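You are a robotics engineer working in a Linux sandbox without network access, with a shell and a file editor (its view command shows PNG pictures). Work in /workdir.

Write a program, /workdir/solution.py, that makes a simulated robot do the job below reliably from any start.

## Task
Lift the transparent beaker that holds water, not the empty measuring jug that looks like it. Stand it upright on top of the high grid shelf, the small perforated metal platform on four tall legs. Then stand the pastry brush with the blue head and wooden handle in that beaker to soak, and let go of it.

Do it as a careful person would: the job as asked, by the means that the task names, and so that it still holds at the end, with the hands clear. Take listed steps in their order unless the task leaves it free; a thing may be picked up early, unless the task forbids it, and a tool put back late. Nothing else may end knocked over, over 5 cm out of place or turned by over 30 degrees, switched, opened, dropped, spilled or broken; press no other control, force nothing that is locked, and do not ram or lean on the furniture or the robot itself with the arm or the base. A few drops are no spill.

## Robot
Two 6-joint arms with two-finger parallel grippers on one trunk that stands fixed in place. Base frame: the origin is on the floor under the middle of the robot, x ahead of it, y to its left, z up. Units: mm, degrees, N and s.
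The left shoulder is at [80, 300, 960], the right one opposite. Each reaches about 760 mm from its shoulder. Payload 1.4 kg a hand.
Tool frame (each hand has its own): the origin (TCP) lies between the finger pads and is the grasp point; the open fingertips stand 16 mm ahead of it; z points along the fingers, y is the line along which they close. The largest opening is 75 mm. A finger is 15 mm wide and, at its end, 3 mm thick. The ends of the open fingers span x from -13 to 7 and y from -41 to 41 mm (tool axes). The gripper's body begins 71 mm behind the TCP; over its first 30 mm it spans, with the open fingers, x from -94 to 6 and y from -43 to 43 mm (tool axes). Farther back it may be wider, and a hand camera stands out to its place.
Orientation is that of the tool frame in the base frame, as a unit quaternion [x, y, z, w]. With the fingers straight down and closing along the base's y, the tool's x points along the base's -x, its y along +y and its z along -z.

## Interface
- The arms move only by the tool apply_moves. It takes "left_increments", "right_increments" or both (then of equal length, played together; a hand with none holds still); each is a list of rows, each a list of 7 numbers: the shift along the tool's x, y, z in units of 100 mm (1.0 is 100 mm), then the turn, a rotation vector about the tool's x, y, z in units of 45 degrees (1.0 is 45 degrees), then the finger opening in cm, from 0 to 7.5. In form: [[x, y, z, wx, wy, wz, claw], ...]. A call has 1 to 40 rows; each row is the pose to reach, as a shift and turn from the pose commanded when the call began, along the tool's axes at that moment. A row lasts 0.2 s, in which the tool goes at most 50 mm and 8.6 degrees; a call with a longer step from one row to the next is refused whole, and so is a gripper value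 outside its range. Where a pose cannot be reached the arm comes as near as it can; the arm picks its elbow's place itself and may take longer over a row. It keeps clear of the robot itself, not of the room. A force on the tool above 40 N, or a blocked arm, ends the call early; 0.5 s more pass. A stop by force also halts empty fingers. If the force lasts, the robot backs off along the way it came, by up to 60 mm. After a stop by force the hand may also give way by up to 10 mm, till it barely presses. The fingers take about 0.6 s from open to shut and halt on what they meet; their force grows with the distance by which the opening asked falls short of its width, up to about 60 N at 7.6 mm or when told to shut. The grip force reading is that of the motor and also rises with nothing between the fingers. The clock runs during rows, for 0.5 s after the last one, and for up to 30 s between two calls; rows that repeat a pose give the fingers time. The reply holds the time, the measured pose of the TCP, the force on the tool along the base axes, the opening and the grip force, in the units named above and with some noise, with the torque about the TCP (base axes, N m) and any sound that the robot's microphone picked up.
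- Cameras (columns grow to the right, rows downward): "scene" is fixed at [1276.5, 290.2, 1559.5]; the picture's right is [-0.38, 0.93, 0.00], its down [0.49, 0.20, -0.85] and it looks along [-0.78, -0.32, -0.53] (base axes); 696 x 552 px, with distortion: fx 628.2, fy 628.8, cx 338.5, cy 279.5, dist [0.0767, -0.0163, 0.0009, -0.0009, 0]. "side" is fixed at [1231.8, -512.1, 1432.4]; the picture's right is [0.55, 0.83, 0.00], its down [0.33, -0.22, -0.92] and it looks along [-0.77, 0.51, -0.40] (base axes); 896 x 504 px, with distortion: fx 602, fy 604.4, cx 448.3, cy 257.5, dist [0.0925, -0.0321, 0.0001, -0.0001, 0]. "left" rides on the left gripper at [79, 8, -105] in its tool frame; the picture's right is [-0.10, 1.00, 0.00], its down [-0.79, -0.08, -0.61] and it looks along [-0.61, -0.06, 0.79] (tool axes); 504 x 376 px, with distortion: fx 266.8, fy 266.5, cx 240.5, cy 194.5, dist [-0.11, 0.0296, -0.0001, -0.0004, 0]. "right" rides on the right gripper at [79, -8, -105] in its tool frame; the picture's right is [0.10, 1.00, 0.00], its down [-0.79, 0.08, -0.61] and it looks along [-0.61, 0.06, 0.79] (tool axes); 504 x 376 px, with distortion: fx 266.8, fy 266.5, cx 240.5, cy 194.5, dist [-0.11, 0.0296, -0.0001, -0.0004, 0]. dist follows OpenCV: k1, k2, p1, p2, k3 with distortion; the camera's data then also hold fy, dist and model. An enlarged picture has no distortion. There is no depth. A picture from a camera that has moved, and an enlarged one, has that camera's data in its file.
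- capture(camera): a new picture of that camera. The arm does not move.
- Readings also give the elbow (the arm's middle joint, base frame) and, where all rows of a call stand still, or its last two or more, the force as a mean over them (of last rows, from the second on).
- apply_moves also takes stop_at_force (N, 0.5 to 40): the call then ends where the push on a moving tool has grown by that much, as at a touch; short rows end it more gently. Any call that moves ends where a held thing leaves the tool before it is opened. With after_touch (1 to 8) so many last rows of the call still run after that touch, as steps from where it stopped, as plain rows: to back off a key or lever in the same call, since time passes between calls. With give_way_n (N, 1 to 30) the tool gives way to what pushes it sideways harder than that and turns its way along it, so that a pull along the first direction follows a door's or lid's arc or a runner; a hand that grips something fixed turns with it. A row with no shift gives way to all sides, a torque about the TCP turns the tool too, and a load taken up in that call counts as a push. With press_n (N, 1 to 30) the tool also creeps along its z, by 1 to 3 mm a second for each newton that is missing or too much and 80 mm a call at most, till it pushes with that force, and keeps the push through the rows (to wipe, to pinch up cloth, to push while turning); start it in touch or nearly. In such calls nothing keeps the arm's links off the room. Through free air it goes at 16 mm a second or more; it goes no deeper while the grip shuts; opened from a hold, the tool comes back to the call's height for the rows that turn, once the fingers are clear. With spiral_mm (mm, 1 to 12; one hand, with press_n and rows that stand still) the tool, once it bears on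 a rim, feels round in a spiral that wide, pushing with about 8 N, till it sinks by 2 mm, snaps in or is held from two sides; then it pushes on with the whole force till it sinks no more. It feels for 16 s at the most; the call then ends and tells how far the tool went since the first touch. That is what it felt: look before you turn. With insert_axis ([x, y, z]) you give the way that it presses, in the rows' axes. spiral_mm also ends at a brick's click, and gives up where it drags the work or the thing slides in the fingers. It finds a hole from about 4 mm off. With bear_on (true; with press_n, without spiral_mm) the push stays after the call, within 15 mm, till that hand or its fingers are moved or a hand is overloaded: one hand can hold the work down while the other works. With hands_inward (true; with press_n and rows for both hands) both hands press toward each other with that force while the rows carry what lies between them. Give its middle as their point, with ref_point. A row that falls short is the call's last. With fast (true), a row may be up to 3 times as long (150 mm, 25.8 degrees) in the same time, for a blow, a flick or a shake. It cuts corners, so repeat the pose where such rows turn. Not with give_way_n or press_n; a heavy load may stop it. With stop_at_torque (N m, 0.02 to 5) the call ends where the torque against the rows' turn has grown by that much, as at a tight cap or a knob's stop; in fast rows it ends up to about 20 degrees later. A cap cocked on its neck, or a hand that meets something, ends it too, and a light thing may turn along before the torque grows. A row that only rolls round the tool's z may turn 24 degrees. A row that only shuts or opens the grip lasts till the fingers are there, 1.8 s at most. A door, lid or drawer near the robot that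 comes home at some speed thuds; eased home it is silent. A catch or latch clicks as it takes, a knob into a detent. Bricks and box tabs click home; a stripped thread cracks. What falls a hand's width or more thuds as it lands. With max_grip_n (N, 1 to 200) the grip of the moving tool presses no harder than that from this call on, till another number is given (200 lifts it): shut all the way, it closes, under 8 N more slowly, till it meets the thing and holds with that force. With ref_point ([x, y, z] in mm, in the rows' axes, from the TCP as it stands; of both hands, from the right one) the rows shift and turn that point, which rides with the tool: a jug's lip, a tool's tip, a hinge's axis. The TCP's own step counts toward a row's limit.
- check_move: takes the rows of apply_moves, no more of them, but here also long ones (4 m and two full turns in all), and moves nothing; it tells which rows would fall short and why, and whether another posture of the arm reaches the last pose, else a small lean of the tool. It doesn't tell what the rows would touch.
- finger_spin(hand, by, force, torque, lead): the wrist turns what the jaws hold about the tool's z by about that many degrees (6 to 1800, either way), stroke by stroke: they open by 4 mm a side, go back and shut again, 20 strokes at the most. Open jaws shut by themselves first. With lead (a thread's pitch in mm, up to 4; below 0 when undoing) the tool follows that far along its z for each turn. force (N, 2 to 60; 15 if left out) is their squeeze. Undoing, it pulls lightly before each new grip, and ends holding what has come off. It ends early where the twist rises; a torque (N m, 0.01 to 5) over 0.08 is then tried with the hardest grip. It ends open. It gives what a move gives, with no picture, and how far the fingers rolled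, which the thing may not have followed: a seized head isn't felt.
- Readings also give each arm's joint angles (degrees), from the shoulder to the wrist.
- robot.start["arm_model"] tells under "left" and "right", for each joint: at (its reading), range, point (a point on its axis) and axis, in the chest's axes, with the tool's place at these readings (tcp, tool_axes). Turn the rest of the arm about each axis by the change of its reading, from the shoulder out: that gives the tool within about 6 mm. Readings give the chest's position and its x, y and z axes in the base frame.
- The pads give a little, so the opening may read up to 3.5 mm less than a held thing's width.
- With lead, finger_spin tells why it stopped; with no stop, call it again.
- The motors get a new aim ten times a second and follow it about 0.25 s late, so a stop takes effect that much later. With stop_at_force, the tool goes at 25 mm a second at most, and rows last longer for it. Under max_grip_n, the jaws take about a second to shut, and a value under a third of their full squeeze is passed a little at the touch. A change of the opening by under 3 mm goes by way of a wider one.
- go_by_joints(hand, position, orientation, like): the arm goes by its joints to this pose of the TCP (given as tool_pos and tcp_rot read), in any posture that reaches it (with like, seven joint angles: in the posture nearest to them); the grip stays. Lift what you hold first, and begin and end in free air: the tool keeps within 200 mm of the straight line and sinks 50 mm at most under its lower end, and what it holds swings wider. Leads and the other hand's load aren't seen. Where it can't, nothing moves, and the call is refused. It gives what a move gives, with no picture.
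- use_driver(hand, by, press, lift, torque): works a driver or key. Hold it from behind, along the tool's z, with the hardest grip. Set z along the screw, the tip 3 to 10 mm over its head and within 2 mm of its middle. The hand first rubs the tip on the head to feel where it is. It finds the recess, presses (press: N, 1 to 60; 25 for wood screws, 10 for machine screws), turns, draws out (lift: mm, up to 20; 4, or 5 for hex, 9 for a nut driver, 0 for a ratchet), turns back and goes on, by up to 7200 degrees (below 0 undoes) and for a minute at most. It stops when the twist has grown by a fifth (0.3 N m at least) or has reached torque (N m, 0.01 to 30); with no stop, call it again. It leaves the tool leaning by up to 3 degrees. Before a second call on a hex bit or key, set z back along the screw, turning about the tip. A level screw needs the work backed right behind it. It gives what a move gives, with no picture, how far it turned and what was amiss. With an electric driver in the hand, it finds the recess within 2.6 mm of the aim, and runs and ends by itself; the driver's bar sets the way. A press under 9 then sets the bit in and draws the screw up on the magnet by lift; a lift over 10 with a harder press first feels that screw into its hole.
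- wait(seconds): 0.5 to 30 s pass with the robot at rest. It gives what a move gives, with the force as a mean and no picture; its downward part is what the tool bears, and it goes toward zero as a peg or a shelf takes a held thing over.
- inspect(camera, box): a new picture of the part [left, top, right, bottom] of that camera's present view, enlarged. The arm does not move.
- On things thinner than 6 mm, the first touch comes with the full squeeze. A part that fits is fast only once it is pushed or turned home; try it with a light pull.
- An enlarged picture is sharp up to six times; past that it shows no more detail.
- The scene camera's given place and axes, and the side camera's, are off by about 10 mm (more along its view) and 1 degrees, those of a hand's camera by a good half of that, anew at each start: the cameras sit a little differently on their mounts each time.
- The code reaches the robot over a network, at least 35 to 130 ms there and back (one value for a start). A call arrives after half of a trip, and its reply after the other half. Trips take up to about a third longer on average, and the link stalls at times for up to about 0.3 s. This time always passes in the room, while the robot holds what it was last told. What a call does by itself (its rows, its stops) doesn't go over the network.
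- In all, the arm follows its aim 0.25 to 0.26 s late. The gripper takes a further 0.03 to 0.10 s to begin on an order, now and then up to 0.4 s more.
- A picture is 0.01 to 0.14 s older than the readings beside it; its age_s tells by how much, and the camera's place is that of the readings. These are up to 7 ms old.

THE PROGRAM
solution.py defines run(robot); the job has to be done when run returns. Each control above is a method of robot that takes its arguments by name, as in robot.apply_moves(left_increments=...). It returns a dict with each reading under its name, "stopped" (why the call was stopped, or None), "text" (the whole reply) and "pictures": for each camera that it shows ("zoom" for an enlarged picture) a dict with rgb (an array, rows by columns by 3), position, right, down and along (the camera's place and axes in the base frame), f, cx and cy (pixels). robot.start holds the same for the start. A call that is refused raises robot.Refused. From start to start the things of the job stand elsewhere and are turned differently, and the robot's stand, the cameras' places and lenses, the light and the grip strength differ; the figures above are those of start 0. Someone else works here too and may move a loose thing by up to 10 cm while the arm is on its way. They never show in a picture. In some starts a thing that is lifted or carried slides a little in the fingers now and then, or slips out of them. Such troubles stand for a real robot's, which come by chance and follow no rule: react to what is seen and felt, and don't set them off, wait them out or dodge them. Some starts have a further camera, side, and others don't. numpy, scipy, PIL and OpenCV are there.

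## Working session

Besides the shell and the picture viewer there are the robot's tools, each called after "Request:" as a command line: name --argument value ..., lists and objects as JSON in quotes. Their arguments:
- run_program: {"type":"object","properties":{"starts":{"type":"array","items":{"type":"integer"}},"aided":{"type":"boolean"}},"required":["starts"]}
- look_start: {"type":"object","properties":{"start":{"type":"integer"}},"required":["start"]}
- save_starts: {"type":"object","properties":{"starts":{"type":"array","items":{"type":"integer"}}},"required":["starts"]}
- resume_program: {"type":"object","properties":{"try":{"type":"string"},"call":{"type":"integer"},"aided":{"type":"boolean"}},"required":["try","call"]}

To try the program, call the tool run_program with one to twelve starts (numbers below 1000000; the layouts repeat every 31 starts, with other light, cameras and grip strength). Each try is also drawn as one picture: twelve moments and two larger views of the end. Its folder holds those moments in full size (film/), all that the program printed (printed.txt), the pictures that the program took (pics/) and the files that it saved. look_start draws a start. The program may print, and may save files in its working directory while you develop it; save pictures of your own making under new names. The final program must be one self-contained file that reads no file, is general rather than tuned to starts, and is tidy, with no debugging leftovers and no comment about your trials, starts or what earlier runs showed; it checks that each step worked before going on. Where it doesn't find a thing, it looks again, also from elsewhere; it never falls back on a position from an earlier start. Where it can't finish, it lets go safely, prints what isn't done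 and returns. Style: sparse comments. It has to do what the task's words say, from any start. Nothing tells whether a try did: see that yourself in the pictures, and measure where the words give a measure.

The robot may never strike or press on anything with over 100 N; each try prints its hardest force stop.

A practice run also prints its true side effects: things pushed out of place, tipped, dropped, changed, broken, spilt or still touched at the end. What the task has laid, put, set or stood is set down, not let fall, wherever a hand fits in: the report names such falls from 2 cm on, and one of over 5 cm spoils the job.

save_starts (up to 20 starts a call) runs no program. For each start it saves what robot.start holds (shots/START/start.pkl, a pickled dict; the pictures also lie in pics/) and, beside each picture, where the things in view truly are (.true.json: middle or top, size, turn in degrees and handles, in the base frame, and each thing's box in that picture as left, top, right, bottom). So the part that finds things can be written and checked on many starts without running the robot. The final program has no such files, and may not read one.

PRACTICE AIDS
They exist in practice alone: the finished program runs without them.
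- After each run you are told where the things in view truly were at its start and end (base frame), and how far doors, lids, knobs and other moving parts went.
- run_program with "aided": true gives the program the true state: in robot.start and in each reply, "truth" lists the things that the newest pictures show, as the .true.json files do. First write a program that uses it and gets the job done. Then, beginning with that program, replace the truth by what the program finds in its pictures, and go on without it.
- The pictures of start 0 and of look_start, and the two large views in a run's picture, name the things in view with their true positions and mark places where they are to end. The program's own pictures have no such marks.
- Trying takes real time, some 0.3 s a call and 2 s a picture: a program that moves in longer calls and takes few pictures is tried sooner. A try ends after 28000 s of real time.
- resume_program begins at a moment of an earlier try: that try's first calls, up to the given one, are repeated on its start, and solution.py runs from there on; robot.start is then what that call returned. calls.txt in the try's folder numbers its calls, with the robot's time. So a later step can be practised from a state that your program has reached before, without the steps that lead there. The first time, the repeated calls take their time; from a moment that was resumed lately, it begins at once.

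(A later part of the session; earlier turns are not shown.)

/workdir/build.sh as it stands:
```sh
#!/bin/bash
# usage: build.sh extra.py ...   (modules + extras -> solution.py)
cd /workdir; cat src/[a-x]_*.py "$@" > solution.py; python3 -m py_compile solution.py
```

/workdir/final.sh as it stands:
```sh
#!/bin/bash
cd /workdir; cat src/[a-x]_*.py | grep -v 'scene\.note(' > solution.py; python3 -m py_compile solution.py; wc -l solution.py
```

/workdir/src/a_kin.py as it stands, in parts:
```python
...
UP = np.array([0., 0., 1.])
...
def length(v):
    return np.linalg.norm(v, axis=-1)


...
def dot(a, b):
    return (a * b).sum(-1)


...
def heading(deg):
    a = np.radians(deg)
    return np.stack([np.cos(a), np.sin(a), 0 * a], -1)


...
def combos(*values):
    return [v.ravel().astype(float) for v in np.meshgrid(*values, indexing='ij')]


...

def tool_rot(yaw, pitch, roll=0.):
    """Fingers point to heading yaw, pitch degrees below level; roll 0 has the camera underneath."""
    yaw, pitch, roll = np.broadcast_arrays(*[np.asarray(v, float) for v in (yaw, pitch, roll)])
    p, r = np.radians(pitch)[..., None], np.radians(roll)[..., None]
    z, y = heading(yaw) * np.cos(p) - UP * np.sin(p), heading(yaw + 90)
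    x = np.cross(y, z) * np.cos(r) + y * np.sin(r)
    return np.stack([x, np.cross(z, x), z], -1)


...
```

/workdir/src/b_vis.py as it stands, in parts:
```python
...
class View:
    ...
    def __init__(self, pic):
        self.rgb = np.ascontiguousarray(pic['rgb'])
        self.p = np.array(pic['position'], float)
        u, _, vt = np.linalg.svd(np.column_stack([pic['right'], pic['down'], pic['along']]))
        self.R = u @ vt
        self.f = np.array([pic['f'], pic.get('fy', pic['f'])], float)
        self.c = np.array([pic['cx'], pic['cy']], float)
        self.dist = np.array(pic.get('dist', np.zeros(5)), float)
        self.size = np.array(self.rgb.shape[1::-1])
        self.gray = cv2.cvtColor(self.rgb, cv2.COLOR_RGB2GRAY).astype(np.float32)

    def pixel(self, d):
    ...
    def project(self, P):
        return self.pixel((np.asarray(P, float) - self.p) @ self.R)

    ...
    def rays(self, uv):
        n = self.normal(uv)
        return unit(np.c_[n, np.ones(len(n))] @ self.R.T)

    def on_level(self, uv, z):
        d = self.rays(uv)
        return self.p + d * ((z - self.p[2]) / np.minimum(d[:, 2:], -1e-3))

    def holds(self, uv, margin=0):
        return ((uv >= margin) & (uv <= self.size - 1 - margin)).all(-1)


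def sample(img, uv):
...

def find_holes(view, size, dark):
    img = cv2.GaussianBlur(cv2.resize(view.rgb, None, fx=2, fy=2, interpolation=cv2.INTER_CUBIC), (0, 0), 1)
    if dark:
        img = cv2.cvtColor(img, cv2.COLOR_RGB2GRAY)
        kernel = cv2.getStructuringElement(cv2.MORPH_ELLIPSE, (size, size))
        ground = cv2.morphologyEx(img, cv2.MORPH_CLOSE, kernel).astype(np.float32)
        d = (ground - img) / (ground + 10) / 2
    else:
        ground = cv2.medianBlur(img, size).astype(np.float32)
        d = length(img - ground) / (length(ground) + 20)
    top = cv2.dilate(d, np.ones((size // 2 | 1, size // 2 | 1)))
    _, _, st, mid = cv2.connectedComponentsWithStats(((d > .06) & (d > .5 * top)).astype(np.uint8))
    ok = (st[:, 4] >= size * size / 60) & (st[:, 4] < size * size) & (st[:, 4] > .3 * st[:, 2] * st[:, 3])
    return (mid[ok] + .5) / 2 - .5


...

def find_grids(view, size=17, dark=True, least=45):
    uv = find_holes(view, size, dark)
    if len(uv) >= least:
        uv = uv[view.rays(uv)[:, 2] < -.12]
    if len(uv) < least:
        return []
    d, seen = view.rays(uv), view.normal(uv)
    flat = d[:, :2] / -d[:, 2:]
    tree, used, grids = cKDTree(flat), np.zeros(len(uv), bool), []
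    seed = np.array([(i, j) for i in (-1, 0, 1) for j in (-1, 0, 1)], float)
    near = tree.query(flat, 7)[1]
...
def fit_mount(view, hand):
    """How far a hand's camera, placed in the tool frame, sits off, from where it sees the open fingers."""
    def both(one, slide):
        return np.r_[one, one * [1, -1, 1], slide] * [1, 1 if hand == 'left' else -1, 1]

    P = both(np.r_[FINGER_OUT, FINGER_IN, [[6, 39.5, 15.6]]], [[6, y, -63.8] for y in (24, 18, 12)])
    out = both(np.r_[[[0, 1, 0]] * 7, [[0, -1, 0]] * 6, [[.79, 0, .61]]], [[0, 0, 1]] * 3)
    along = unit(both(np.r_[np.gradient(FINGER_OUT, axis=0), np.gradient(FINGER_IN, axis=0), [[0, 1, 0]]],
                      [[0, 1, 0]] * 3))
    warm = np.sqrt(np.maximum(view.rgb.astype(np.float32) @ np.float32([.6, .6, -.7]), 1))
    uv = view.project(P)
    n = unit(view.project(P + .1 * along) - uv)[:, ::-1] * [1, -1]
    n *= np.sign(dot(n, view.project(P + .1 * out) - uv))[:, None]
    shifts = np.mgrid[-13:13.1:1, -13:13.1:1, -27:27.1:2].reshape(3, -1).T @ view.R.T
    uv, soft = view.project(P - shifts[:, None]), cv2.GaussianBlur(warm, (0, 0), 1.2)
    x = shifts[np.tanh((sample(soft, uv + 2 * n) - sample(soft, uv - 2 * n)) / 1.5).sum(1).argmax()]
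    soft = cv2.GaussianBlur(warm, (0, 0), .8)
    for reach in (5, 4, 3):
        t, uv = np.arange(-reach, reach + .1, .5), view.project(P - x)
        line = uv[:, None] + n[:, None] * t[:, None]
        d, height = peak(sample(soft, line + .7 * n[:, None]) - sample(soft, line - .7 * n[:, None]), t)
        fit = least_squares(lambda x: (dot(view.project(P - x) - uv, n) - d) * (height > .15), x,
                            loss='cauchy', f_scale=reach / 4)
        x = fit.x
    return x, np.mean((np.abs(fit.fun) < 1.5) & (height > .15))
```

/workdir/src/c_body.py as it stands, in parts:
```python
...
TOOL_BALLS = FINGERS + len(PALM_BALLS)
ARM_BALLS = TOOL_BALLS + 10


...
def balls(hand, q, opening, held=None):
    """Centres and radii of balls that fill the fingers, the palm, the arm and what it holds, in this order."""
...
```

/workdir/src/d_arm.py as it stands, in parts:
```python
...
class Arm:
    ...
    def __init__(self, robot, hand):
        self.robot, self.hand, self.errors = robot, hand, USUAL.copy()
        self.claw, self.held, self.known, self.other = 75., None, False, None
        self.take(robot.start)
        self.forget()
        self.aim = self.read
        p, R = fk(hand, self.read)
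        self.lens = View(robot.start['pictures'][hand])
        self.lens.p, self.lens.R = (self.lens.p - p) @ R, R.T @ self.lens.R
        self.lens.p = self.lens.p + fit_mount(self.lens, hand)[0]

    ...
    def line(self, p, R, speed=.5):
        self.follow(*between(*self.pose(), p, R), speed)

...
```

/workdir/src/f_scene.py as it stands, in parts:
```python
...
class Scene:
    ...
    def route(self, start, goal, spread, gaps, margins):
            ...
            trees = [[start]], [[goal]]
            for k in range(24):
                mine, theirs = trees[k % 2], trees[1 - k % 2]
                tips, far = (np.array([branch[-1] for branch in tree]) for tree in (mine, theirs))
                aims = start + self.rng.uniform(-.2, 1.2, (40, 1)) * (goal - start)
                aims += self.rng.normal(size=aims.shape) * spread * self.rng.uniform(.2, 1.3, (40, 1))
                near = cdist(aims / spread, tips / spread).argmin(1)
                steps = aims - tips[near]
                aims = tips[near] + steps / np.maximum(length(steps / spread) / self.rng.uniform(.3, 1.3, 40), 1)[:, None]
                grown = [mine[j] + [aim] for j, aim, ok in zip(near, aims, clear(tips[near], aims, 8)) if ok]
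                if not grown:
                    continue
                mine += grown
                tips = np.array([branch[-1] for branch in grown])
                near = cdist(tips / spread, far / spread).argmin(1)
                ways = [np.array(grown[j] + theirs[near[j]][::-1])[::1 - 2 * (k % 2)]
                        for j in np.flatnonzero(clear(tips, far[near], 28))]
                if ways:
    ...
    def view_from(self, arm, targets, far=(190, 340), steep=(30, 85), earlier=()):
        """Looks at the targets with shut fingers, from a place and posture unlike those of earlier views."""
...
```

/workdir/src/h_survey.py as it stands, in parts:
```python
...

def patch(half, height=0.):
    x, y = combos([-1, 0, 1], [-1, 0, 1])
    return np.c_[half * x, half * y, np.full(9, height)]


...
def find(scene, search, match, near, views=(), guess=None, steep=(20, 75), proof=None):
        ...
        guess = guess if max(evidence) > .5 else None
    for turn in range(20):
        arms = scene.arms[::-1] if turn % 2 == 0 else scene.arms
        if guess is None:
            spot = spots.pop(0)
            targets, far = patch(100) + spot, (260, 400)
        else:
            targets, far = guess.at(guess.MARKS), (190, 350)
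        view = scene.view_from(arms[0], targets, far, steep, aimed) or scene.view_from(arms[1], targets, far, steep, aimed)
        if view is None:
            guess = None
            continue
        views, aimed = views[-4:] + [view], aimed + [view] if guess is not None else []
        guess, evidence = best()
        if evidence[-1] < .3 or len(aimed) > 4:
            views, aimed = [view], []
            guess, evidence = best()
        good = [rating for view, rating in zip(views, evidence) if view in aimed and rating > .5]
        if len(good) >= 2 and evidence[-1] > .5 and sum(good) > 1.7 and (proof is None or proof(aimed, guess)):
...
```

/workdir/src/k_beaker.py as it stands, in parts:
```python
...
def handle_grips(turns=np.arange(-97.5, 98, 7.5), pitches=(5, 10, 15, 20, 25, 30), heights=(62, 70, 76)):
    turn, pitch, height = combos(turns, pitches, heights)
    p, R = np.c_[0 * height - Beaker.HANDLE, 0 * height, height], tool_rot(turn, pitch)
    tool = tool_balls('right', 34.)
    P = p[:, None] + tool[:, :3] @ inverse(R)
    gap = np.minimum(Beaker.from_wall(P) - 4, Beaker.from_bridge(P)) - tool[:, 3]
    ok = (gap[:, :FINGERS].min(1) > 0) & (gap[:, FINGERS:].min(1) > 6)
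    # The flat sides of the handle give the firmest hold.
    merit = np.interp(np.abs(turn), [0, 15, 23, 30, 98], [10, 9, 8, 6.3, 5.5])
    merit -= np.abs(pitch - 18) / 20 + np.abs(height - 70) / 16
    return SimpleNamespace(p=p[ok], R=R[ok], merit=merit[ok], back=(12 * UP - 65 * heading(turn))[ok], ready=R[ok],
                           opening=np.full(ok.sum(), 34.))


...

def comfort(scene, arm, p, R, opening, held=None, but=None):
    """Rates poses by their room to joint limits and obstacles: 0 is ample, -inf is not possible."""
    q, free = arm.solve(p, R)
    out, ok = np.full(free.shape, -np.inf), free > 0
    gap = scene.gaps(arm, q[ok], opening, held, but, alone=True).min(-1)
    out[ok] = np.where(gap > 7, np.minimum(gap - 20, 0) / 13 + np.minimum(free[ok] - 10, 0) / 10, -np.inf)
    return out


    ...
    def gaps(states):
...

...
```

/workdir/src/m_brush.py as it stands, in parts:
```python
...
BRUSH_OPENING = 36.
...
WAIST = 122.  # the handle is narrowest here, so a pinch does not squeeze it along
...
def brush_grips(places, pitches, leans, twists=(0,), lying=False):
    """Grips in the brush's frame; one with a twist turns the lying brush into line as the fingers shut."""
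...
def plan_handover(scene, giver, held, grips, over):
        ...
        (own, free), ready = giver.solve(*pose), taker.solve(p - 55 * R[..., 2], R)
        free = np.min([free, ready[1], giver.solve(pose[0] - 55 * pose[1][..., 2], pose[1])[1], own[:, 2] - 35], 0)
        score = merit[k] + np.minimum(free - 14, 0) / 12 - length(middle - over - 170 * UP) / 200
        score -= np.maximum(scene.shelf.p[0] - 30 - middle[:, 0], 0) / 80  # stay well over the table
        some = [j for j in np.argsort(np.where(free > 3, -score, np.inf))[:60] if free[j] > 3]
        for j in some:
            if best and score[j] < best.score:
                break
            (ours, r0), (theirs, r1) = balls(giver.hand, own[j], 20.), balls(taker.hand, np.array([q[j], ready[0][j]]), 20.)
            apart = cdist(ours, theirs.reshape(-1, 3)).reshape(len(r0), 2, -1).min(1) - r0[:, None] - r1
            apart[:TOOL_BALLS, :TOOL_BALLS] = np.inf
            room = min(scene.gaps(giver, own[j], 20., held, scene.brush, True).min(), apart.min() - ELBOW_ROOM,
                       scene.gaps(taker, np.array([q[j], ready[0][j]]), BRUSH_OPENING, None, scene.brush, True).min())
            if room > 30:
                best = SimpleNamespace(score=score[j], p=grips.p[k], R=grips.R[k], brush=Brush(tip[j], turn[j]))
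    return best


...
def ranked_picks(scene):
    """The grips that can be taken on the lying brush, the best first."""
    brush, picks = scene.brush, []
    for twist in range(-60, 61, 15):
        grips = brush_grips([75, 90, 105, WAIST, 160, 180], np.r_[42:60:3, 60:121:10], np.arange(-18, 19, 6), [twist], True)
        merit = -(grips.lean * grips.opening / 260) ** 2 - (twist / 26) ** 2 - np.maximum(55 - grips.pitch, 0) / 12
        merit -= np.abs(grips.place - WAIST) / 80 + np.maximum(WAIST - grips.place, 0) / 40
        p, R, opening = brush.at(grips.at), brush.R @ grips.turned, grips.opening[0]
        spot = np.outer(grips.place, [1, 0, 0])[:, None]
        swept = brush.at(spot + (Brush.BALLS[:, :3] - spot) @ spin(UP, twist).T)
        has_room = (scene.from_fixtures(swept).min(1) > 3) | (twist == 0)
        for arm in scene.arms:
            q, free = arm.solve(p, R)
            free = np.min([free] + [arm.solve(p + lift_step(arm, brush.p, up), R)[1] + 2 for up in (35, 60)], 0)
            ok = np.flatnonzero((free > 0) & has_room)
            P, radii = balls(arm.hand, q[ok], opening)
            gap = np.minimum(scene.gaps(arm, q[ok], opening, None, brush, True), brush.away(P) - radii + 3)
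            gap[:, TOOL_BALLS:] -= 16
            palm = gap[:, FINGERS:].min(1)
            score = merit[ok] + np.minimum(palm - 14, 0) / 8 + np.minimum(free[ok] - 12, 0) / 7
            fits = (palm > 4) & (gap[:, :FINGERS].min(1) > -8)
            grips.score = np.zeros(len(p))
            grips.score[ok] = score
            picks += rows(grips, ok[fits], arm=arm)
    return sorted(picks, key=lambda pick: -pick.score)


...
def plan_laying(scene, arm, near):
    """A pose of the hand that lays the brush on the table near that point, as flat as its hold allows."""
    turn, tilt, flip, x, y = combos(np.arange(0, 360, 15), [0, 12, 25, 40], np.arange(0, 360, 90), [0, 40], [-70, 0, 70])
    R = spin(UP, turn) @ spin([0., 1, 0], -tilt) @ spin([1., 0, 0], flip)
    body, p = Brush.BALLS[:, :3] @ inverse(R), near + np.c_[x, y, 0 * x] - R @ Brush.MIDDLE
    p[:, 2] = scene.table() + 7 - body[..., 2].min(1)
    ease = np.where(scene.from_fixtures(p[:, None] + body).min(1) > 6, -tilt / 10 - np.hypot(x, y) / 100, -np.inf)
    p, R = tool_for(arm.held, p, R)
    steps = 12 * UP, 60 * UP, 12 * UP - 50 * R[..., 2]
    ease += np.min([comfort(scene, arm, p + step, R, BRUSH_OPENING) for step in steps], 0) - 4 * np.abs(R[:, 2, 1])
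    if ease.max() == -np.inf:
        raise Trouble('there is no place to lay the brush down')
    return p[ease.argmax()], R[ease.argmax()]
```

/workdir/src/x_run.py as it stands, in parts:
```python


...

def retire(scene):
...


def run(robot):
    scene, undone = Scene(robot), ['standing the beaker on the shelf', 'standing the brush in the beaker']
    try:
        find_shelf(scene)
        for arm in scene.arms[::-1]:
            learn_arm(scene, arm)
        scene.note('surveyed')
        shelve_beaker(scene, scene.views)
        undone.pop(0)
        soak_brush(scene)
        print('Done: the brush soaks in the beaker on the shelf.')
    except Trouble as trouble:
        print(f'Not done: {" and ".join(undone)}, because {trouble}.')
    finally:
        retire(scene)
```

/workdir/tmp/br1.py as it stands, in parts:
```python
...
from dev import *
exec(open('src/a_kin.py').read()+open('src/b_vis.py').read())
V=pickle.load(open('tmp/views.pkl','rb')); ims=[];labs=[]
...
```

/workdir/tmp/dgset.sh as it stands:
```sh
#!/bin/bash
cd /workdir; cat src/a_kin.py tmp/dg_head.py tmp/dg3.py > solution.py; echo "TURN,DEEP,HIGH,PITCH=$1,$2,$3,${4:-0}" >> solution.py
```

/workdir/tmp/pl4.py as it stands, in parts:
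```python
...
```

```bash
cd /workdir && python - <<'EOF'
def sub(f,a,b):
    s=open('src/'+f).read(); assert s.count(a)==1,(f,a,s.count(a)); open('src/'+f,'w').write(s.replace(a,b))
sub('a_kin.py','''def tool_rot(yaw, pitch, roll=0.):
    """Fingers point to heading yaw, pitch degrees below level; roll 0 has the camera underneath."""
    yaw, pitch, roll = np.broadcast_arrays(*[np.asarray(v, float) for v in (yaw, pitch, roll)])
    p, r = np.radians(pitch)[..., None], np.radians(roll)[..., None]
    z, y = heading(yaw) * np.cos(p) - UP * np.sin(p), heading(yaw + 90)
    x = np.cross(y, z) * np.cos(r) + y * np.sin(r)
    return np.stack([x, np.cross(z, x), z], -1)
''','''def tool_rot(yaw, pitch):
    """The fingers point to heading yaw and pitch degrees below level, and close along a level line."""
    pitch = np.radians(pitch)[..., None]
    z, y = heading(yaw) * np.cos(pitch) - UP * np.sin(pitch), heading(yaw + 90)
    return np.stack([np.cross(y, z), y, z], -1)
''')
sub('b_vis.py','''        self.gray = cv2.cvtColor(self.rgb, cv2.COLOR_RGB2GRAY).astype(np.float32)
''','')
sub('b_vis.py','''
    def on_level(self, uv, z):
        d = self.rays(uv)
        return self.p + d * ((z - self.p[2]) / np.minimum(d[:, 2:], -1e-3))

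    def holds(self, uv, margin=0):
        return ((uv >= margin) & (uv <= self.size - 1 - margin)).all(-1)
''','')
sub('b_vis.py','''def find_holes(view, size, dark):
    img = cv2.GaussianBlur(cv2.resize(view.rgb, None, fx=2, fy=2, interpolation=cv2.INTER_CUBIC), (0, 0), 1)
    if dark:
        img = cv2.cvtColor(img, cv2.COLOR_RGB2GRAY)
        kernel = cv2.getStructuringElement(cv2.MORPH_ELLIPSE, (size, size))
        ground = cv2.morphologyEx(img, cv2.MORPH_CLOSE, kernel).astype(np.float32)
        d = (ground - img) / (ground + 10) / 2
    else:
        ground = cv2.medianBlur(img, size).astype(np.float32)
        d = length(img - ground) / (length(ground) + 20)
''','''def find_holes(view):
    img = cv2.GaussianBlur(cv2.resize(view.rgb, None, fx=2, fy=2, interpolation=cv2.INTER_CUBIC), (0, 0), 1)
    img, size = cv2.cvtColor(img, cv2.COLOR_RGB2GRAY), 17
    kernel = cv2.getStructuringElement(cv2.MORPH_ELLIPSE, (size, size))
    metal = cv2.morphologyEx(img, cv2.MORPH_CLOSE, kernel).astype(np.float32)
    d = (metal - img) / (metal + 10) / 2
''')
sub('b_vis.py','''def find_grids(view, size=17, dark=True, least=45):
    uv = find_holes(view, size, dark)
''','''def find_grids(view):
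    uv, least = find_holes(view), 45
''')
sub('b_vis.py','''        fit = least_squares(lambda x: (dot(view.project(P - x) - uv, n) - d) * (height > .15), x,
                            loss='cauchy', f_scale=reach / 4)
        x = fit.x
    return x, np.mean((np.abs(fit.fun) < 1.5) & (height > .15))
''','''        x = least_squares(lambda x: (dot(view.project(P - x) - uv, n) - d) * (height > .15), x,
                          loss='cauchy', f_scale=reach / 4).x
    return x
''')
sub('d_arm.py','fit_mount(self.lens, hand)[0]','fit_mount(self.lens, hand)')
sub('c_body.py','ARM_BALLS = TOOL_BALLS + 10\n','')
sub('h_survey.py','''def patch(half, height=0.):
    x, y = combos([-1, 0, 1], [-1, 0, 1])
    return np.c_[half * x, half * y, np.full(9, height)]
''','''def patch(half):
    x, y = combos([-1, 0, 1], [-1, 0, 1])
    return half * np.c_[x, y, 0 * x]
''')
sub('h_survey.py','''        view = scene.view_from(arms[0], targets, far, steep, aimed) or scene.view_from(arms[1], targets, far, steep, aimed)
''','''        view = scene.view_from(arms[0], targets, far, steep, aimed)
        view = view or scene.view_from(arms[1], targets, far, steep, aimed)
''')
sub('k_beaker.py','def comfort(scene, arm, p, R, opening, held=None, but=None):','def comfort(scene, arm, p, R, opening, but=None):')
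sub('k_beaker.py','gap = scene.gaps(arm, q[ok], opening, held, but, alone=True)','gap = scene.gaps(arm, q[ok], opening, None, but, alone=True)')
sub('f_scene.py','''                aims = tips[near] + steps / np.maximum(length(steps / spread) / self.rng.uniform(.3, 1.3, 40), 1)[:, None]
''','''                strides = np.maximum(length(steps / spread) / self.rng.uniform(.3, 1.3, 40), 1)
                aims = tips[near] + steps / strides[:, None]
''')
sub('m_brush.py','''            (ours, r0), (theirs, r1) = balls(giver.hand, own[j], 20.), balls(taker.hand, np.array([q[j], ready[0][j]]), 20.)
''','''            postures = np.array([q[j], ready[0][j]])
            (ours, r0), (theirs, r1) = balls(giver.hand, own[j], 20.), balls(taker.hand, postures, 20.)
''')
sub('m_brush.py','scene.gaps(taker, np.array([q[j], ready[0][j]]), BRUSH_OPENING','scene.gaps(taker, postures, BRUSH_OPENING')
sub('m_brush.py','''    brush, picks = scene.brush, []
    for twist in range(-60, 61, 15):
        grips = brush_grips([75, 90, 105, WAIST, 160, 180], np.r_[42:60:3, 60:121:10], np.arange(-18, 19, 6), [twist], True)
''','''    brush, picks, places = scene.brush, [], [75, 90, 105, WAIST, 160, 180]
    for twist in range(-60, 61, 15):
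        grips = brush_grips(places, np.r_[42:60:3, 60:121:10], np.arange(-18, 19, 6), [twist], lying=True)
''')
sub('m_brush.py','''    turn, tilt, flip, x, y = combos(np.arange(0, 360, 15), [0, 12, 25, 40], np.arange(0, 360, 90), [0, 40], [-70, 0, 70])
''','''    turn, tilt, flip, x, y = combos(np.arange(0, 360, 15), [0, 12, 25, 40], [0, 90, 180, 270], [0, 40], [-70, 0, 70])
''')
sub('k_beaker.py',"    # The flat sides of the handle give the firmest hold.\n","    # Only a grip square to the handle is firm enough to count as sure.\n")
EOF
grep -n 'comfort(' src/*.py | grep -v 'def ' | cut -c1-170; grep -n 'tool_rot(' src/[a-x]_*.py | cut -c1-150; ./final.sh; python tmp/unused.py; python tmp/pl4.py 0 2 16 | cut -c1-200; cat tmp/pl3.py | head -30
```

```text
src/k_beaker.py:60:            ease = [comfort(scene, arm, beaker.at(p), beaker.R @ R, kind.opening[0], but=beaker)
src/k_beaker.py:70:    return np.min([comfort(scene, grip.arm, feet + R @ (grip.p + step), R @ grip.R, grip.opening, but=scene.beaker)
src/k_beaker.py:236:    ease = np.min([comfort(scene, arm, p + up * UP, R, arm.opening) for up in (0, 20)], 0) - low / 2 - np.abs(yaw) / 10
src/m_brush.py:47:        ease[ok] = np.minimum(ease[ok], comfort(scene, arm, (at + step)[ok], turn[ok], BRUSH_OPENING, but=scene.brush))
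src/m_brush.py:167:    ease += np.min([comfort(scene, arm, p + step, R, BRUSH_OPENING) for step in steps], 0) - 4 * np.abs(R[:, 2, 1])
src/n_soak.py:156:    if comfort(scene, arm, p + np.outer([0, 50, 120], UP), np.array([R] * 3), BRUSH_OPENING).min() == -np.inf:
src/a_kin.py:91:def tool_rot(yaw, pitch):
src/k_beaker.py:13:    p, R = np.c_[0 * height - Beaker.HANDLE, 0 * height, height], tool_rot(turn, pitch)
src/k_beaker.py:29:    R = spin(heading(place + 90), 6.2) @ tool_rot(place + 90 * way, pitch)
src/k_beaker.py:39:                           ready=tool_rot(place + 90 * way, pitch / 3)[ok], opening=np.full(ok.sum(), 24.))
src/m_brush.py:15:    R, spot = spin([1., 0, 0], lean) @ tool_rot(way, pitch), np.outer(place, [1, 0, 0])
1901 solution.py
 0 [783. -72.]   -4  | SHELF r H+0 p25 s9.7 q3=49 S9.7
 2 [775. -58.]   91  | shift r rim p15 s1.1 q3=31 d[-60.   0.] t-30 | shift l rim p15 s2.0 q3=32 d[ 0. 60.] t-30 | SHELF r H+0 p25 s9.7 q3=79 S9.7
16 [707. -92.]  -87  | shift l H+52 p25 s5.3 q3=32 d[-48.  45.] t60 | SHELF r H+0 p25 s9.7 q3=48 S9.7
import sys; sys.path.insert(0,'.')
from fake import *
import fake
def stage(n):
    sc=staged(n); plan=plan_shelving(sc,ranked_grips(sc))
    sc.beaker=plan.stand if plan.score>6.5 else Beaker(sc.shelf.p,spin(UP,60)); return sc
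def cups(sc,pick):
    q=pick.arm.solve(sc.brush.at(pick.at),sc.brush.R@pick.turned)[0]; P,r=balls(pick.arm.hand,q,pick.opening)
    return min((from_post(P,sc.shelf.p+[x,y,0],42,895)-r).min() for x,y in ((195,362),(126,548),(180,548)))
def describe(sc):
    t=time.time(); pick=plan_pick(sc)
    if pick is None: print('NONE'); return
    held=in_hand(pick.p,pick.R); z=pick.R[:,2]
    print(pick.arm.hand,'at',pick.place,'phi %.0f lean %.0f twist %.0f score %.1f cup %.0f'%(angle(z,[1,0,0]),pick.lean,pick.twist,pick.score,cups(sc,pick)),end=' ')
    if pick.place>NEAR_END and best_dip(sc,pick.arm,held)[1]>-np.inf: print('DIRECT %.1f'%best_dip(sc,pick.arm,held)[1],end=' ')
    else:
        o=pick.arm.other; h=plan_handover(sc,pick.arm,held,takers_grips(sc,o),sc.brush.at(Brush.MIDDLE))
        d,e=best_dip(sc,o,in_hand(h.p,h.R))
        print('hand %.1f'%h.score,h.brush.at([100,0,0]),'take',round(h.p[0]),'phi %.0f'%angle(h.R[:,2],[1,0,0]),'dip %.1f'%e,end=' ')
    print('t %.1f'%(time.time()-t))
if __name__=='__main__':
  for n in map(int,sys.argv[1:]) if sys.argv[1:] else range(31):
    sc=stage(n); print(n,sc.brush.at([103,0,0])[:2],round(bearing(sc.brush.R[:,0])),end=' '); describe(sc)
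```

```bash
cd /workdir && sed -i 's/    except Trouble as trouble:\n        print(f.Not done/X/' src/x_run.py && python - <<'EOF'
f='src/x_run.py'; s=open(f).read()
s=s.replace("    except Trouble as trouble:\n","    except (Trouble, robot.Refused) as trouble:\n"); open(f,'w').write(s)
EOF
./build.sh tmp/dev_common.py tmp/test_all.py; grep -c '' solution.py; python tmp/pl3.py 2 0
```

```text
2018
2 [620. 103.] 76 left at 122.0 phi 48 lean 0 twist -45 score -3.6 cup 129 hand -0.4 [ 616.8   76.3 1044.9] take 165 phi 95 dip -0.0 t 1.3
0 [568. -30.] 82 left at 122.0 phi 129 lean 0 twist 30 score -1.7 cup 186 hand -0.8 [ 574.7  -14.6 1011.8] take 179 phi 95 dip -0.0 t 2.0
```

Request:
run_program --starts '[95,101,142,125,149,129]'

```text
start 95: the program ran to its end; ended at 951 s after 449 calls; force stops 0; side effects: beaker tipped; spilled 149 ml or g; beaker was dropped, not set down; something was spilt; picture: runs/053_start95/film.png
truly, at the start (base frame, mm): transparent beaker middle [775.0, -71.0, 928.0], turned 91.0 degrees; high grid shelf top [631.0, -252.0, 1041.0], turned 0.0 degrees; pastry brush middle [620.0, 103.0, 866.0], turned -104.0 degrees; beaker top [775.0, -58.0, 877.0], turned 91.0 degrees; measuring cup middle [757.0, 296.0, 877.0], turned 0.0 degrees; wax paper box lid middle [772.0, 520.0, 919.0], turned to 18.6 degrees (shut 0.0, open 130.0); wax paper box middle [769.0, 532.0, 886.0], turned 18.0 degrees; wax paper roll middle [768.0, 534.0, 883.0], turned 18.0 degrees
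truly, at the end (base frame, mm): transparent beaker middle [475.0, -222.0, 44.0], turned 151.0 degrees; high grid shelf top [631.0, -252.0, 1041.0], turned 0.0 degrees; pastry brush middle [620.0, 103.0, 866.0], turned -104.0 degrees; measuring cup middle [757.0, 296.0, 877.0], turned 0.0 degrees
truly, parts that move: wax paper box lid turns from 0 (shut) to 130 (open) degrees: 18.6 at the start, 18.6 to 18.6 on the way, 18.6 at the end
off [0. 0. 0.] 6
    found seen [771.8 -61.5 876.2] 93 views 8 
plan right 24.0 [ 40.9  32.2 108.6] pitch 15 2.6 1.6 [711.8 -61.5 872.2] 63
    sight ev 0.64 handle 0.00/0.00 moved [ 0.3 -2.1 -0.7] tilt 0
    sight ev 0.72 handle 0.00/0.00 moved [1.8 3.6 1.9] tilt 0
    shut  open right 5.2
    raised  open right 5.2
    #10 hang [0.77] moved [ 2.  -2.9  0.9] tilt 2 turn -1 at [ 43.  33. 108.]
    hover  open right 5.1
    borne  open right 5.1
    found seen [709.4 -63.4 877.1] 56 views 13 
plan left 24.0 [ 40.9  32.2 108.6] pitch 15 2.6 2.4 [709.4 -18.4 873.1] 26
    sight ev 0.80 handle 0.00/0.00 moved [0.9 3.2 0.1] tilt 0
    sight ev 0.83 handle 0.00/0.00 moved [2.5 3.2 0.2] tilt 0
    shut  open left 5.3
    raised  open left 5.3
    #15 hang [0.65] moved [-2.1 -0.1  0.3] tilt 1 turn -3 at [ 42.  31. 109.]
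    hover  open left 5.3
    borne  open left 4.9
    found seen [714.7 -22.2 875.9] 28 views 18 
plan right 34.0 [-86.5   0.   70. ] pitch 25 9.6 9.3 [ 629.1 -254.2 1040.8] 5
    sight ev 0.58 handle 0.98/1.00 moved [ 0.6 -3.6  1.9] tilt 0
    sight ev 0.58 handle 0.97/0.97 moved [0.  2.2 0.9] tilt 0
    shut  open right 18.3
    raised  open right 18.3
    #20 hang [0.55] moved [ 9.5  1.8 12.6] tilt 8 turn 0 at [-86.  -1.  70.]
   !! t=564  was [25.  22.5 79.2 13.9 -8.4  4.1] from [25.  21.9 77.7 10.9 -9.   4.4] to [ 24.7  19.5  68.   23.4 -11.6   5.6] 18 read [ 24.9  19.   69.9  20.4 -10.9   5.1] F [-0.1, -0.4, 0.5] other [ 1.1 -8.  81.  66.9 -1.1 -2.6]
the right arm was stopped: stopped in row 10 (right hand): the held thing left the tool; the commanded pose is now the measured one
Not done: standing the beaker on the shelf and standing the brush in the beaker, because the beaker of water was not found.

start 101: the program ran to its end; ended at 1716 s after 809 calls; force stops 0; side effects: none; picture: runs/053_start101/film.png
truly, at the start (base frame, mm): transparent beaker middle [733.0, -25.0, 928.0], turned 173.0 degrees; high grid shelf top [631.0, -202.0, 1041.0], turned 0.0 degrees; pastry brush middle [592.0, 96.0, 866.0], turned -86.0 degrees; beaker top [720.0, -23.0, 877.0], turned 173.0 degrees; measuring cup middle [757.0, 346.0, 877.0], turned 0.0 degrees; measuring cup middle [821.0, 158.0, 875.0], turned 63.0 degrees
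truly, at the end (base frame, mm): transparent beaker middle [611.0, -204.0, 1096.0], turned 7.0 degrees; high grid shelf top [631.0, -202.0, 1041.0], turned 0.0 degrees; pastry brush middle [585.0, -209.0, 1137.0], turned 3.0 degrees; beaker top [625.0, -203.0, 1045.0], turned 7.0 degrees; measuring cup middle [757.0, 346.0, 877.0], turned 0.0 degrees
truly, parts that move: wax paper box lid turns from 0 (shut) to 130 (open) degrees: 18.6 at the start, 18.6 to 18.6 on the way, 18.6 at the end
handle 0.00/0.00 moved [ 1.1 -0.2 -1.4] tilt 0
    sight ev 0.58 handle 0.00/0.00 moved [ 0.6  0.1 -0.3] tilt 0
    shut  open left 2.5
    shut  open left 5.1
    raised  open left 5.3
    #26 hang [0.46] moved [ 3.6 -4.  -1.8] tilt 3 turn 1 at [ 44. -30. 110.]
    hover  open left 5.3
    borne  open left 4.9
    found seen [711.1 -10.3 875.1] -82 views 29 
plan left 34.0 [-86.5   0.   70. ] pitch 25 5.9 5.9 [711.1 -25.3 871.1] -22
    sight ev 0.85 handle 1.00/1.00 moved [-3.9 -0.7  0.9] tilt 0
    sight ev 0.84 handle 0.99/1.00 moved [ 3.3 -2.9  0.5] tilt 0
    shut  open left 18.3
    raised  open left 17.9
    #31 hang [0.46] moved [-1.1 20.9 -6.7] tilt 7 turn 16 at [-88.   0.  67.]
    #32 hang [0.43, 0.56] moved [-3.2 20.5 -5.6] tilt 9 turn 15 at [-87.  -2.  65.]
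    hover  open left 17.3
    borne  open left 17.3
    found seen [713.4 -27.1 874.6] -6 views 35 
plan right 34.0 [-86.5   0.   70. ] pitch 25 9.6 9.6 [ 632.2 -202.2 1039.1] 10
    sight ev 0.79 handle 1.00/1.00 moved [ 0.8 -4.   1.1] tilt 0
    sight ev 0.75 handle 1.00/1.00 moved [-1.3  4.3 -0.6] tilt 0
    shut  open right 17.3
    raised  open right 17.3
    #37 hang [0.87] moved [ 1.9 -0.6  2.4] tilt 2 turn -1 at [-86.   1.  70.]
    #38 hang [0.62] moved [2.3 1.  0.5] tilt 2 turn 0 at [-90.   0.  68.]
    hover  open right 17.3
    borne  open right 17.3
    found seen [ 625.4 -205.6 1042.4] 7 views 41 
    foundb [591.1  95.3 862.7] 94 views 44  
pick left place 122.0 pitch 51.0 lean 0.0 twist 15.0 score -0.7
    #44 left sightb [1.41] moved [-0.5 -0.8  0.6] [ 0.  0. -1.]  
    #45 left sightb [1.3] moved [-0.1  0.6  1.2] [ 0. -0. -0.]  
    down [ 0.3  0.6 11.3 11.5] q [-11.  60.  43.  57. -36.  54.] trim [ 0.2 -0.2  0.3 -0.1 -0.2 -0. ] 
    shut  open left 15.7
    #46 right sightb [1.77] moved [-3.3  1.7 -1.6] [ 0. -1.  0.]  
handover [179.4  -0.   -5.2] z [-0.1  0.   1. ] y [ 0. -1.  0.] at [ 687.7  115.1 1044.9] score -0.8
    #47 right sightb [0.92] moved [ 1.8 -1.9 -2. ] [0. 0. 1.]  
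    #48 right sightb [0.95] moved [ 1.2 -0.6  2.6] [-0.  1. -0.]  
    taken  open left 15.5 open right 17.1
    #49 left sightb [1.71] moved [-10.9   0.8 -19.3] [  3. -13.  -0.]  
    #50 left sightb [1.62, 1.6] moved [ 6.3 -4.2  0. ] [1. 0. 0.]  
    confirm [1.45, 0.99] [0.2 1.6 0.8]
    dipped  open right 17.2
    #52 right final [1.32, 0.74] moved [-0.2  3.7 -9.8] [-12.   3.   1.]  [11.2 -3.3  9. ]
    confirm [1.57, 1.16] [ 0.5 -1.3 -1. ]
Done: the brush soaks in the beaker on the shelf.

start 142: the program ran to its end; ended at 1154 s after 561 calls; force stops 0; side effects: none; picture: runs/053_start142/film.png
truly, at the start (base frame, mm): transparent beaker middle [768.0, -27.0, 928.0], turned 106.0 degrees; high grid shelf top [631.0, -202.0, 1041.0], turned 0.0 degrees; pastry brush middle [598.0, 31.0, 866.0], turned 96.0 degrees; beaker top [764.0, -14.0, 877.0], turned 106.0 degrees; measuring cup middle [757.0, 346.0, 877.0], turned 0.0 degrees; measuring cup middle [821.0, 158.0, 875.0], turned 63.0 degrees; measuring cup middle [828.0, 163.0, 882.0], turned 63.0 degrees
truly, at the end (base frame, mm): transparent beaker middle [620.0, -204.0, 1096.0], turned 9.0 degrees; high grid shelf top [631.0, -202.0, 1041.0], turned 0.0 degrees; pastry brush middle [594.0, -204.0, 1143.0], turned 0.0 degrees; beaker top [633.0, -202.0, 1045.0], turned 9.0 degrees; measuring cup middle [757.0, 346.0, 877.0], turned 0.0 degrees
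truly, parts that move: wax paper box lid turns from 0 (shut) to 130 (open) degrees: 18.6 at the start, 18.6 to 18.6 on the way, 18.6 at the end
 shut  open left 3.9
    shut  open left 4.9
    raised  open left 4.5
    #10 hang [0.65] moved [ 4.9 -9.4 -5.6] tilt 6 turn 3 at [-26.  55. 116.]
    hover  open left 2.8
    borne  open left 2.8
    found seen [703.8 -18.4 877.2] 71 views 13 
plan left 24.0 [ 43.   32.  108.6] pitch 15 3.3 3.2 [715.8  26.6 873.2] 26
    sight ev 0.80 handle 0.00/0.00 moved [ 3.6 -0.3  1.6] tilt 0
    sight ev 0.56 handle 0.00/0.00 moved [ 1.1  0.3 -0.4] tilt 0
    shut  open left 5.2
    raised  open left 5.1
    #15 hang [0.57] moved [4.1 3.  0.3] tilt 2 turn -3 at [ 39.  33. 107.]
    hover  open left 5.1
    borne  open left 5.1
    found seen [716.3  21.2 875.4] 24 views 18 
plan right 34.0 [-86.5   0.   70. ] pitch 25 9.6 9.6 [ 631.8 -202.5 1040.6] 10
    sight ev 0.79 handle 0.99/1.00 moved [-0.2 -2.   2.1] tilt 0
    sight ev 0.67 handle 0.99/1.00 moved [-0.6  1.   0.9] tilt 0
    shut  open right 17.6
    raised  open right 17.6
    #20 hang [0.7] moved [ 0.9 -0.5 -1.3] tilt 1 turn -1 at [-88.  -1.  70.]
    #21 hang [0.63] moved [ 0.   0.3 -0.7] tilt 1 turn -0 at [-89.  -1.  70.]
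    hover  open right 17.6
    borne  open right 17.6
    found seen [ 632.5 -203.2 1044. ] 9 views 24 
    foundb [598.7  28.9 863.9] -84 views 27  
pick left place 122.0 pitch 45.0 lean 0.0 twist 15.0 score -1.2
    #27 left sightb [0.06] moved [-0.9 -7.5 -1. ] [0. 0. 1.]  
the brush is no longer where it was seen
    foundb [582.3 104.7 865. ] -84 views 31  
pick left place 122.0 pitch 54.0 lean 0.0 twist 15.0 score -0.4
    #31 left sightb [1.33] moved [0.1 1.6 0.3] [-0.  0. -1.]  
    #32 left sightb [1.49] moved [0.7 1.2 0.9] [-0. -0.  1.]  
    down [ 0.1  0.2  9.9 10.1] q [-16.  52.  54.  46. -31.  46.] trim [ 0.   0.  -0.8  0.4 -0.   0.1] 
    shut  open left 15.5
    #33 right sightb [1.56] moved [-2.  -2.  -1.1] [ 1.  0. -1.]  
handover [179.4  -5.2   0. ] z [-0.1  1.  -0. ] y [0. 0. 1.] at [ 604.7  121.5 1062.2] score -0.7
    #34 right sightb [0.78] moved [ 1.8 -1.3  0.8] [-0. -0. -0.]  
    #35 right sightb [0.81] moved [ 1.7  3.  -0.3] [ 0. -0. -1.]  
    taken  open left 15.5 open right 8.4
    #36 left sightb [1.74] moved [-1.9 -2.4 -1. ] [ 1. -0.  1.]  
    #37 left sightb [1.64, 1.14] moved [-0.1  1.3  6.1] [ 4.  1. -0.]  
    confirm [1.35, 1.39] [-0.4  1.4  0.2]
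    dipped  open right 8.4
    #39 right final [1.22, 0.9] moved [-1.3 -8.9 -2.9] [ 7. -2. -3.]  [13.6 -6.4 12.9]
    confirm [0.99, 1.24] [-0.9  0.4 -0.2]
Done: the brush soaks in the beaker on the shelf.

start 125: the program ran to its end; ended at 1614 s after 797 calls; force stops 0; side effects: none; picture: runs/053_start125/film.png
truly, at the start (base frame, mm): transparent beaker middle [694.0, -86.0, 928.0], turned 173.0 degrees; high grid shelf top [581.0, -252.0, 1041.0], turned 0.0 degrees; pastry brush middle [518.0, 99.0, 866.0], turned -79.0 degrees; beaker top [681.0, -84.0, 877.0], turned 173.0 degrees; measuring cup middle [707.0, 296.0, 877.0], turned 0.0 degrees; wax paper box lid middle [722.0, 520.0, 919.0], turned to 18.6 degrees (shut 0.0, open 130.0); wax paper box middle [719.0, 532.0, 886.0], turned 18.0 degrees; wax paper roll middle [718.0, 534.0, 883.0], turned 18.0 degrees; measuring cup middle [771.0, 108.0, 875.0], turned 63.0 degrees; measuring cup middle [778.0, 113.0, 882.0], turned 63.0 degrees
truly, at the end (base frame, mm): transparent beaker middle [564.0, -254.0, 1096.0], turned 4.0 degrees; high grid shelf top [581.0, -252.0, 1041.0], turned 0.0 degrees; pastry brush middle [536.0, -258.0, 1139.0], turned 14.0 degrees; beaker top [577.0, -253.0, 1045.0], turned 4.0 degrees; measuring cup middle [707.0, 296.0, 877.0], turned 0.0 degrees
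truly, parts that move: wax paper box lid turns from 0 (shut) to 130 (open) degrees: 18.6 at the start, 18.6 to 18.6 on the way, 18.6 at the end; upright clamp screw turns from 0 (shut) to 3700 (open) degrees: 7.3 at the start, 7.3 to 7.3 on the way, 7.3 at the end
6  28.1 108.6] pitch 15 3.0 3.0 [660.2 -53.2 871.5] 18
    sight ev 0.85 handle 0.00/0.00 moved [-0.1  2.2  0.6] tilt 0
    sight ev 0.69 handle 0.00/0.00 moved [ 0.3  0.6 -0.4] tilt 0
    shut  open left 5.4
    raised  open left 5.3
    #28 hang [0.57] moved [ 3.9  3.7 -1.2] tilt 2 turn 1 at [ 43.  28. 108.]
    hover  open left 5.3
    borne  open left 5.2
    found seen [661.3 -55.  876.3] 18 views 31 
plan right 34.0 [-86.5   0.   70. ] pitch 25 9.6 9.6 [ 580.6 -253.8 1040.2] 5
    sight ev 0.61 handle 0.99/1.00 moved [ 1.6 -1.   2.6] tilt 0
    sight ev 0.66 handle 1.00/1.00 moved [ 0.2 -2.6 -1.4] tilt 0
    shut  open right 17.8
    raised  open right 19.0
    #33 hang [0.77] moved [-28.4  -9.6 -29.5] tilt 17 turn -0 at [-83.  -0.  78.]
    hover  open right 18.9
    borne  open right 18.5
the beaker is not held well
    found seen [664.2 -57.4 876. ] 19 views 36 
plan right 34.0 [-86.5   0.   70. ] pitch 25 9.6 9.4 [ 580.7 -254.  1040. ] 5
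    sight ev 0.67 handle 1.00/1.00 moved [ 0.4 -1.5  2. ] tilt 0
    sight ev 0.65 handle 1.00/1.00 moved [ 0.4 -1.5 -1.1] tilt 0
    shut  open right 18.4
    raised  open right 18.3
    #38 hang [0.66] moved [-4.  -1.6 -3.8] tilt 3 turn 1 at [-85.  -0.  70.]
    #39 hang [0.9] moved [-38.3  -4.8 -21.1] tilt 22 turn -2 at [-76.  -1.  72.]
    hover  open right 17.9
    borne  open right 17.9
    found seen [ 575.8 -253.2 1044.1] 5 views 42 
    foundb [512.6  97.  866.4] 101 views 45  
pick left place 122.0 pitch 57.0 lean 0.0 twist 0.0 score 0.0
    #45 left sightb [1.39] moved [-0.7 -3.9  0.7] [ 0. -0. -0.]  
    #46 left sightb [1.14] moved [-0.3 -1.3  0.8] [-0.  0.  0.]  
    down [-0.2 -0.1  9.2  9.3] q [-15.  44.  70.  53. -31.  56.] trim [ 0.1  0.2 -0.7  0.5 -0.1  0.3] 
    shut  open left 15.8
    #47 right sightb [1.74] moved [ 0.5  1.  -0.8] [-1. -2.  0.]  
handover [166.9  -0.   -5.7] z [-0.3  0.   0.9] y [ 0. -1.  0.] at [ 569.4   58.3 1059. ] score -0.6
    #48 right sightb [1.01] moved [ 0.2 -0.2  2.1] [-0.  1.  0.]  
    #49 right sightb [0.99] moved [ 0.3  0.4 -0.7] [0. 0. 0.]  
    taken  open left 15.7 open right 16.5
    #50 left sightb [1.21] moved [ 0.3  1.9 -0.6] [ 1. -4. -1.]  
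    #51 left sightb [1.22, 1.7] moved [0.1 0.9 1. ] [-0. -1.  1.]  
    confirm [1.27, 1.35] [ 2.4 -2.7 -2.7]
    dipped  open right 16.5
    #53 right final [0.83, 0.68] moved [  3.5  -3.3 -11.5] [12.  1. -1.]  [3.4 4.7 9.6]
    confirm [1.1, 1.13] [-2.   0.9  0.4]
Done: the brush soaks in the beaker on the shelf.

start 149: the program ran to its end; ended at 827 s after 394 calls; force stops 0; side effects: none; picture: runs/053_start149/film.png
truly, at the start (base frame, mm): transparent beaker middle [700.0, -14.0, 928.0], turned -179.0 degrees; high grid shelf top [581.0, -202.0, 1041.0], turned 0.0 degrees; pastry brush middle [519.0, 39.0, 866.0], turned -85.0 degrees; beaker top [687.0, -14.0, 877.0], turned -179.0 degrees; measuring cup middle [707.0, 346.0, 877.0], turned 0.0 degrees; measuring cup middle [771.0, 158.0, 875.0], turned 63.0 degrees; measuring cup middle [778.0, 163.0, 882.0], turned 63.0 degrees; wax paper box lid middle [722.0, 570.0, 919.0], turned to 18.6 degrees (shut 0.0, open 130.0); wax paper box middle [719.0, 582.0, 886.0], turned 18.0 degrees; wax paper roll middle [718.0, 584.0, 883.0], turned 18.0 degrees
truly, at the end (base frame, mm): transparent beaker middle [587.0, 8.0, 922.0], turned 95.0 degrees; high grid shelf top [581.0, -202.0, 1041.0], turned 0.0 degrees; pastry brush middle [519.0, 39.0, 866.0], turned -85.0 degrees; beaker top [597.0, 21.0, 872.0], turned 95.0 degrees; measuring cup middle [707.0, 346.0, 877.0], turned 0.0 degrees
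truly, parts that move: wax paper box lid turns from 0 (shut) to 130 (open) degrees: 18.6 at the start, 18.6 to 18.6 on the way, 18.6 at the end
off [0. 0. 0.] 8
    found seen [685.5 -16.3 879. ] -178 views 11 
plan left 24.0 [ 14.6 -51.7 105.8] pitch 20 5.0 5.0 [589.5  13.7 875. ] 92
    sight ev 1.01 handle 0.72/0.90 moved [ 1.7 -1.9  0.8] tilt 0
    sight ev 0.98 handle 0.72/1.00 moved [ 0.3  3.4 -0.7] tilt 0
    shut  open left 4.7
    raised  open left 4.7
    #13 hang [0.85] moved [ 3.9 -4.3 -2.5] tilt 2 turn 3 at [ 17. -50. 107.]
    hover  open left 4.7
    borne  open left 4.6
Not done: standing the beaker on the shelf and standing the brush in the beaker, because the beaker of water was not found.

start 129: the program ran to its end; ended at 999 s after 503 calls; force stops 0; side effects: none; picture: runs/053_start129/film.png
truly, at the start (base frame, mm): transparent beaker middle [696.0, -80.0, 928.0], turned 47.0 degrees; high grid shelf top [581.0, -252.0, 1041.0], turned 0.0 degrees; pastry brush middle [547.0, 101.0, 866.0], turned 83.0 degrees; beaker top [705.0, -70.0, 877.0], turned 47.0 degrees; measuring cup middle [707.0, 296.0, 877.0], turned 0.0 degrees; wax paper box lid middle [722.0, 520.0, 919.0], turned to 18.6 degrees (shut 0.0, open 130.0); wax paper box middle [719.0, 532.0, 886.0], turned 18.0 degrees; wax paper roll middle [718.0, 534.0, 883.0], turned 18.0 degrees; measuring cup middle [771.0, 108.0, 875.0], turned 63.0 degrees; measuring cup middle [778.0, 113.0, 882.0], turned 63.0 degrees
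truly, at the end (base frame, mm): transparent beaker middle [561.0, -254.0, 1096.0], turned 6.0 degrees; high grid shelf top [581.0, -252.0, 1041.0], turned 0.0 degrees; pastry brush middle [537.0, -261.0, 1143.0], turned 17.0 degrees; beaker top [574.0, -252.0, 1045.0], turned 6.0 degrees; measuring cup middle [707.0, 296.0, 877.0], turned 0.0 degrees
truly, parts that move: wax paper box lid turns from 0 (shut) to 130 (open) degrees: 18.6 at the start, 18.6 to 18.6 on the way, 18.6 at the end
off [0. 0. 0.] 6
    found seen [702.3 -69.9 876.9] 49 views 8 
plan right 24.0 [ 12.8  52.1 107.2] pitch 17 4.2 3.5 [678.3 -54.9 872.9] 19
    sight ev 0.67 handle 0.00/0.00 moved [-1.2  1.6  0.1] tilt 0
    sight ev 0.53 handle 0.00/0.00 moved [1.9 1.2 0.8] tilt 0
    shut  open right 5.1
    raised  open right 5.2
    #10 hang [0.52] moved [ 0.7  4.5 -2.4] tilt 1 turn 0 at [ 10.  51. 108.]
    hover  open right 5.1
    borne  open right 5.1
    found seen [681.1 -57.9 876.4] 19 views 13 
plan right 34.0 [-86.5   0.   70. ] pitch 25 9.2 9.2 [ 581.  -252.4 1040.4] 10
    sight ev 0.76 handle 0.99/1.00 moved [-0.7 -1.4  1.5] tilt 0
    sight ev 0.65 handle 0.85/0.85 moved [-0.5  2.7 -0.8] tilt 0
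    shut  open right 18.7
    raised  open right 18.4
    #15 hang [0.74] moved [-8.7 -4.4 -5.9] tilt 6 turn -3 at [-83.  -1.  69.]
    #16 hang [0.75] moved [-3.2 -0.7 -3.4] tilt 8 turn -1 at [-83.  -1.  70.]
    hover  open right 18.2
    borne  open right 18.2
    found seen [ 574.2 -253.3 1043.2] 6 views 19 
    foundb [545.5 101.2 865.7] -97 views 22  
pick left place 122.0 pitch 57.0 lean 0.0 twist 15.0 score -0.3
    #22 left sightb [1.23] moved [0.2 0.5 0.2] [ 0. -0. -0.]  
    #23 left sightb [-0.62] moved [ 0.8 -0.3  0.7] [ 0. -0.  2.]  
the brush is no longer where it was seen
    foundb [560.2  21.6 864.4] -97 views 27  
pick left place 122.0 pitch 48.0 lean 0.0 twist 15.0 score -1.0
    #27 left sightb [1.06] moved [0.5 0.5 0.4] [-0.  0. -1.]  
    #28 left sightb [1.4] moved [0.6 0.6 0.7] [-0. -0.  0.]  
    down [ 0.7  1.1 12.1 12.6] q [-24.  62.  38.  55. -35.  51.] trim [ 0.   0.2 -0.1 -0.2 -0.1  0. ] 
    shut  open left 15.7
    #29 right sightb [1.65] moved [-7.2  1.4 -2.8] [ 2.  1. -1.]  
handover [180.9  -5.7   0. ] z [-0.3  0.9 -0. ] y [0. 0. 1.] at [ 564.3   11.7 1018.2] score -0.9
    #30 right sightb [0.86] moved [-0.7 -0.2  1. ] [0. 0. 0.]  
    #31 right sightb [0.86] moved [-1.4 -1.8  2.4] [-0. -0.  1.]  
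    taken  open left 15.7 open right 8.0
    #32 left sightb [1.35] moved [ 6.9 -1.3 -2.5] [ 1. -1.  0.]  
    #33 left sightb [1.29, 1.24] moved [-0.3 -1.   4.9] [-4.  0.  0.]  
    confirm [1.29, 1.31] [-1.   2.3  0.9]
    dipped  open right 8.3
    #35 right final [1.07, 0.39] moved [-1.5 -5.3 -2.6] [16.  0. -4.]  [15.   2.2 13.4]
    #36 left final [0.94, 0.33, 0.97] moved [-4.2 -6.6 -2.7] [ 2.  1. -4.]  [15.8  3.3 11. ]
    confirm [1.28, 1.17, 1.13] [ 0.1 -3.2 -0.7]
Done: the brush soaks in the beaker on the shelf.
```

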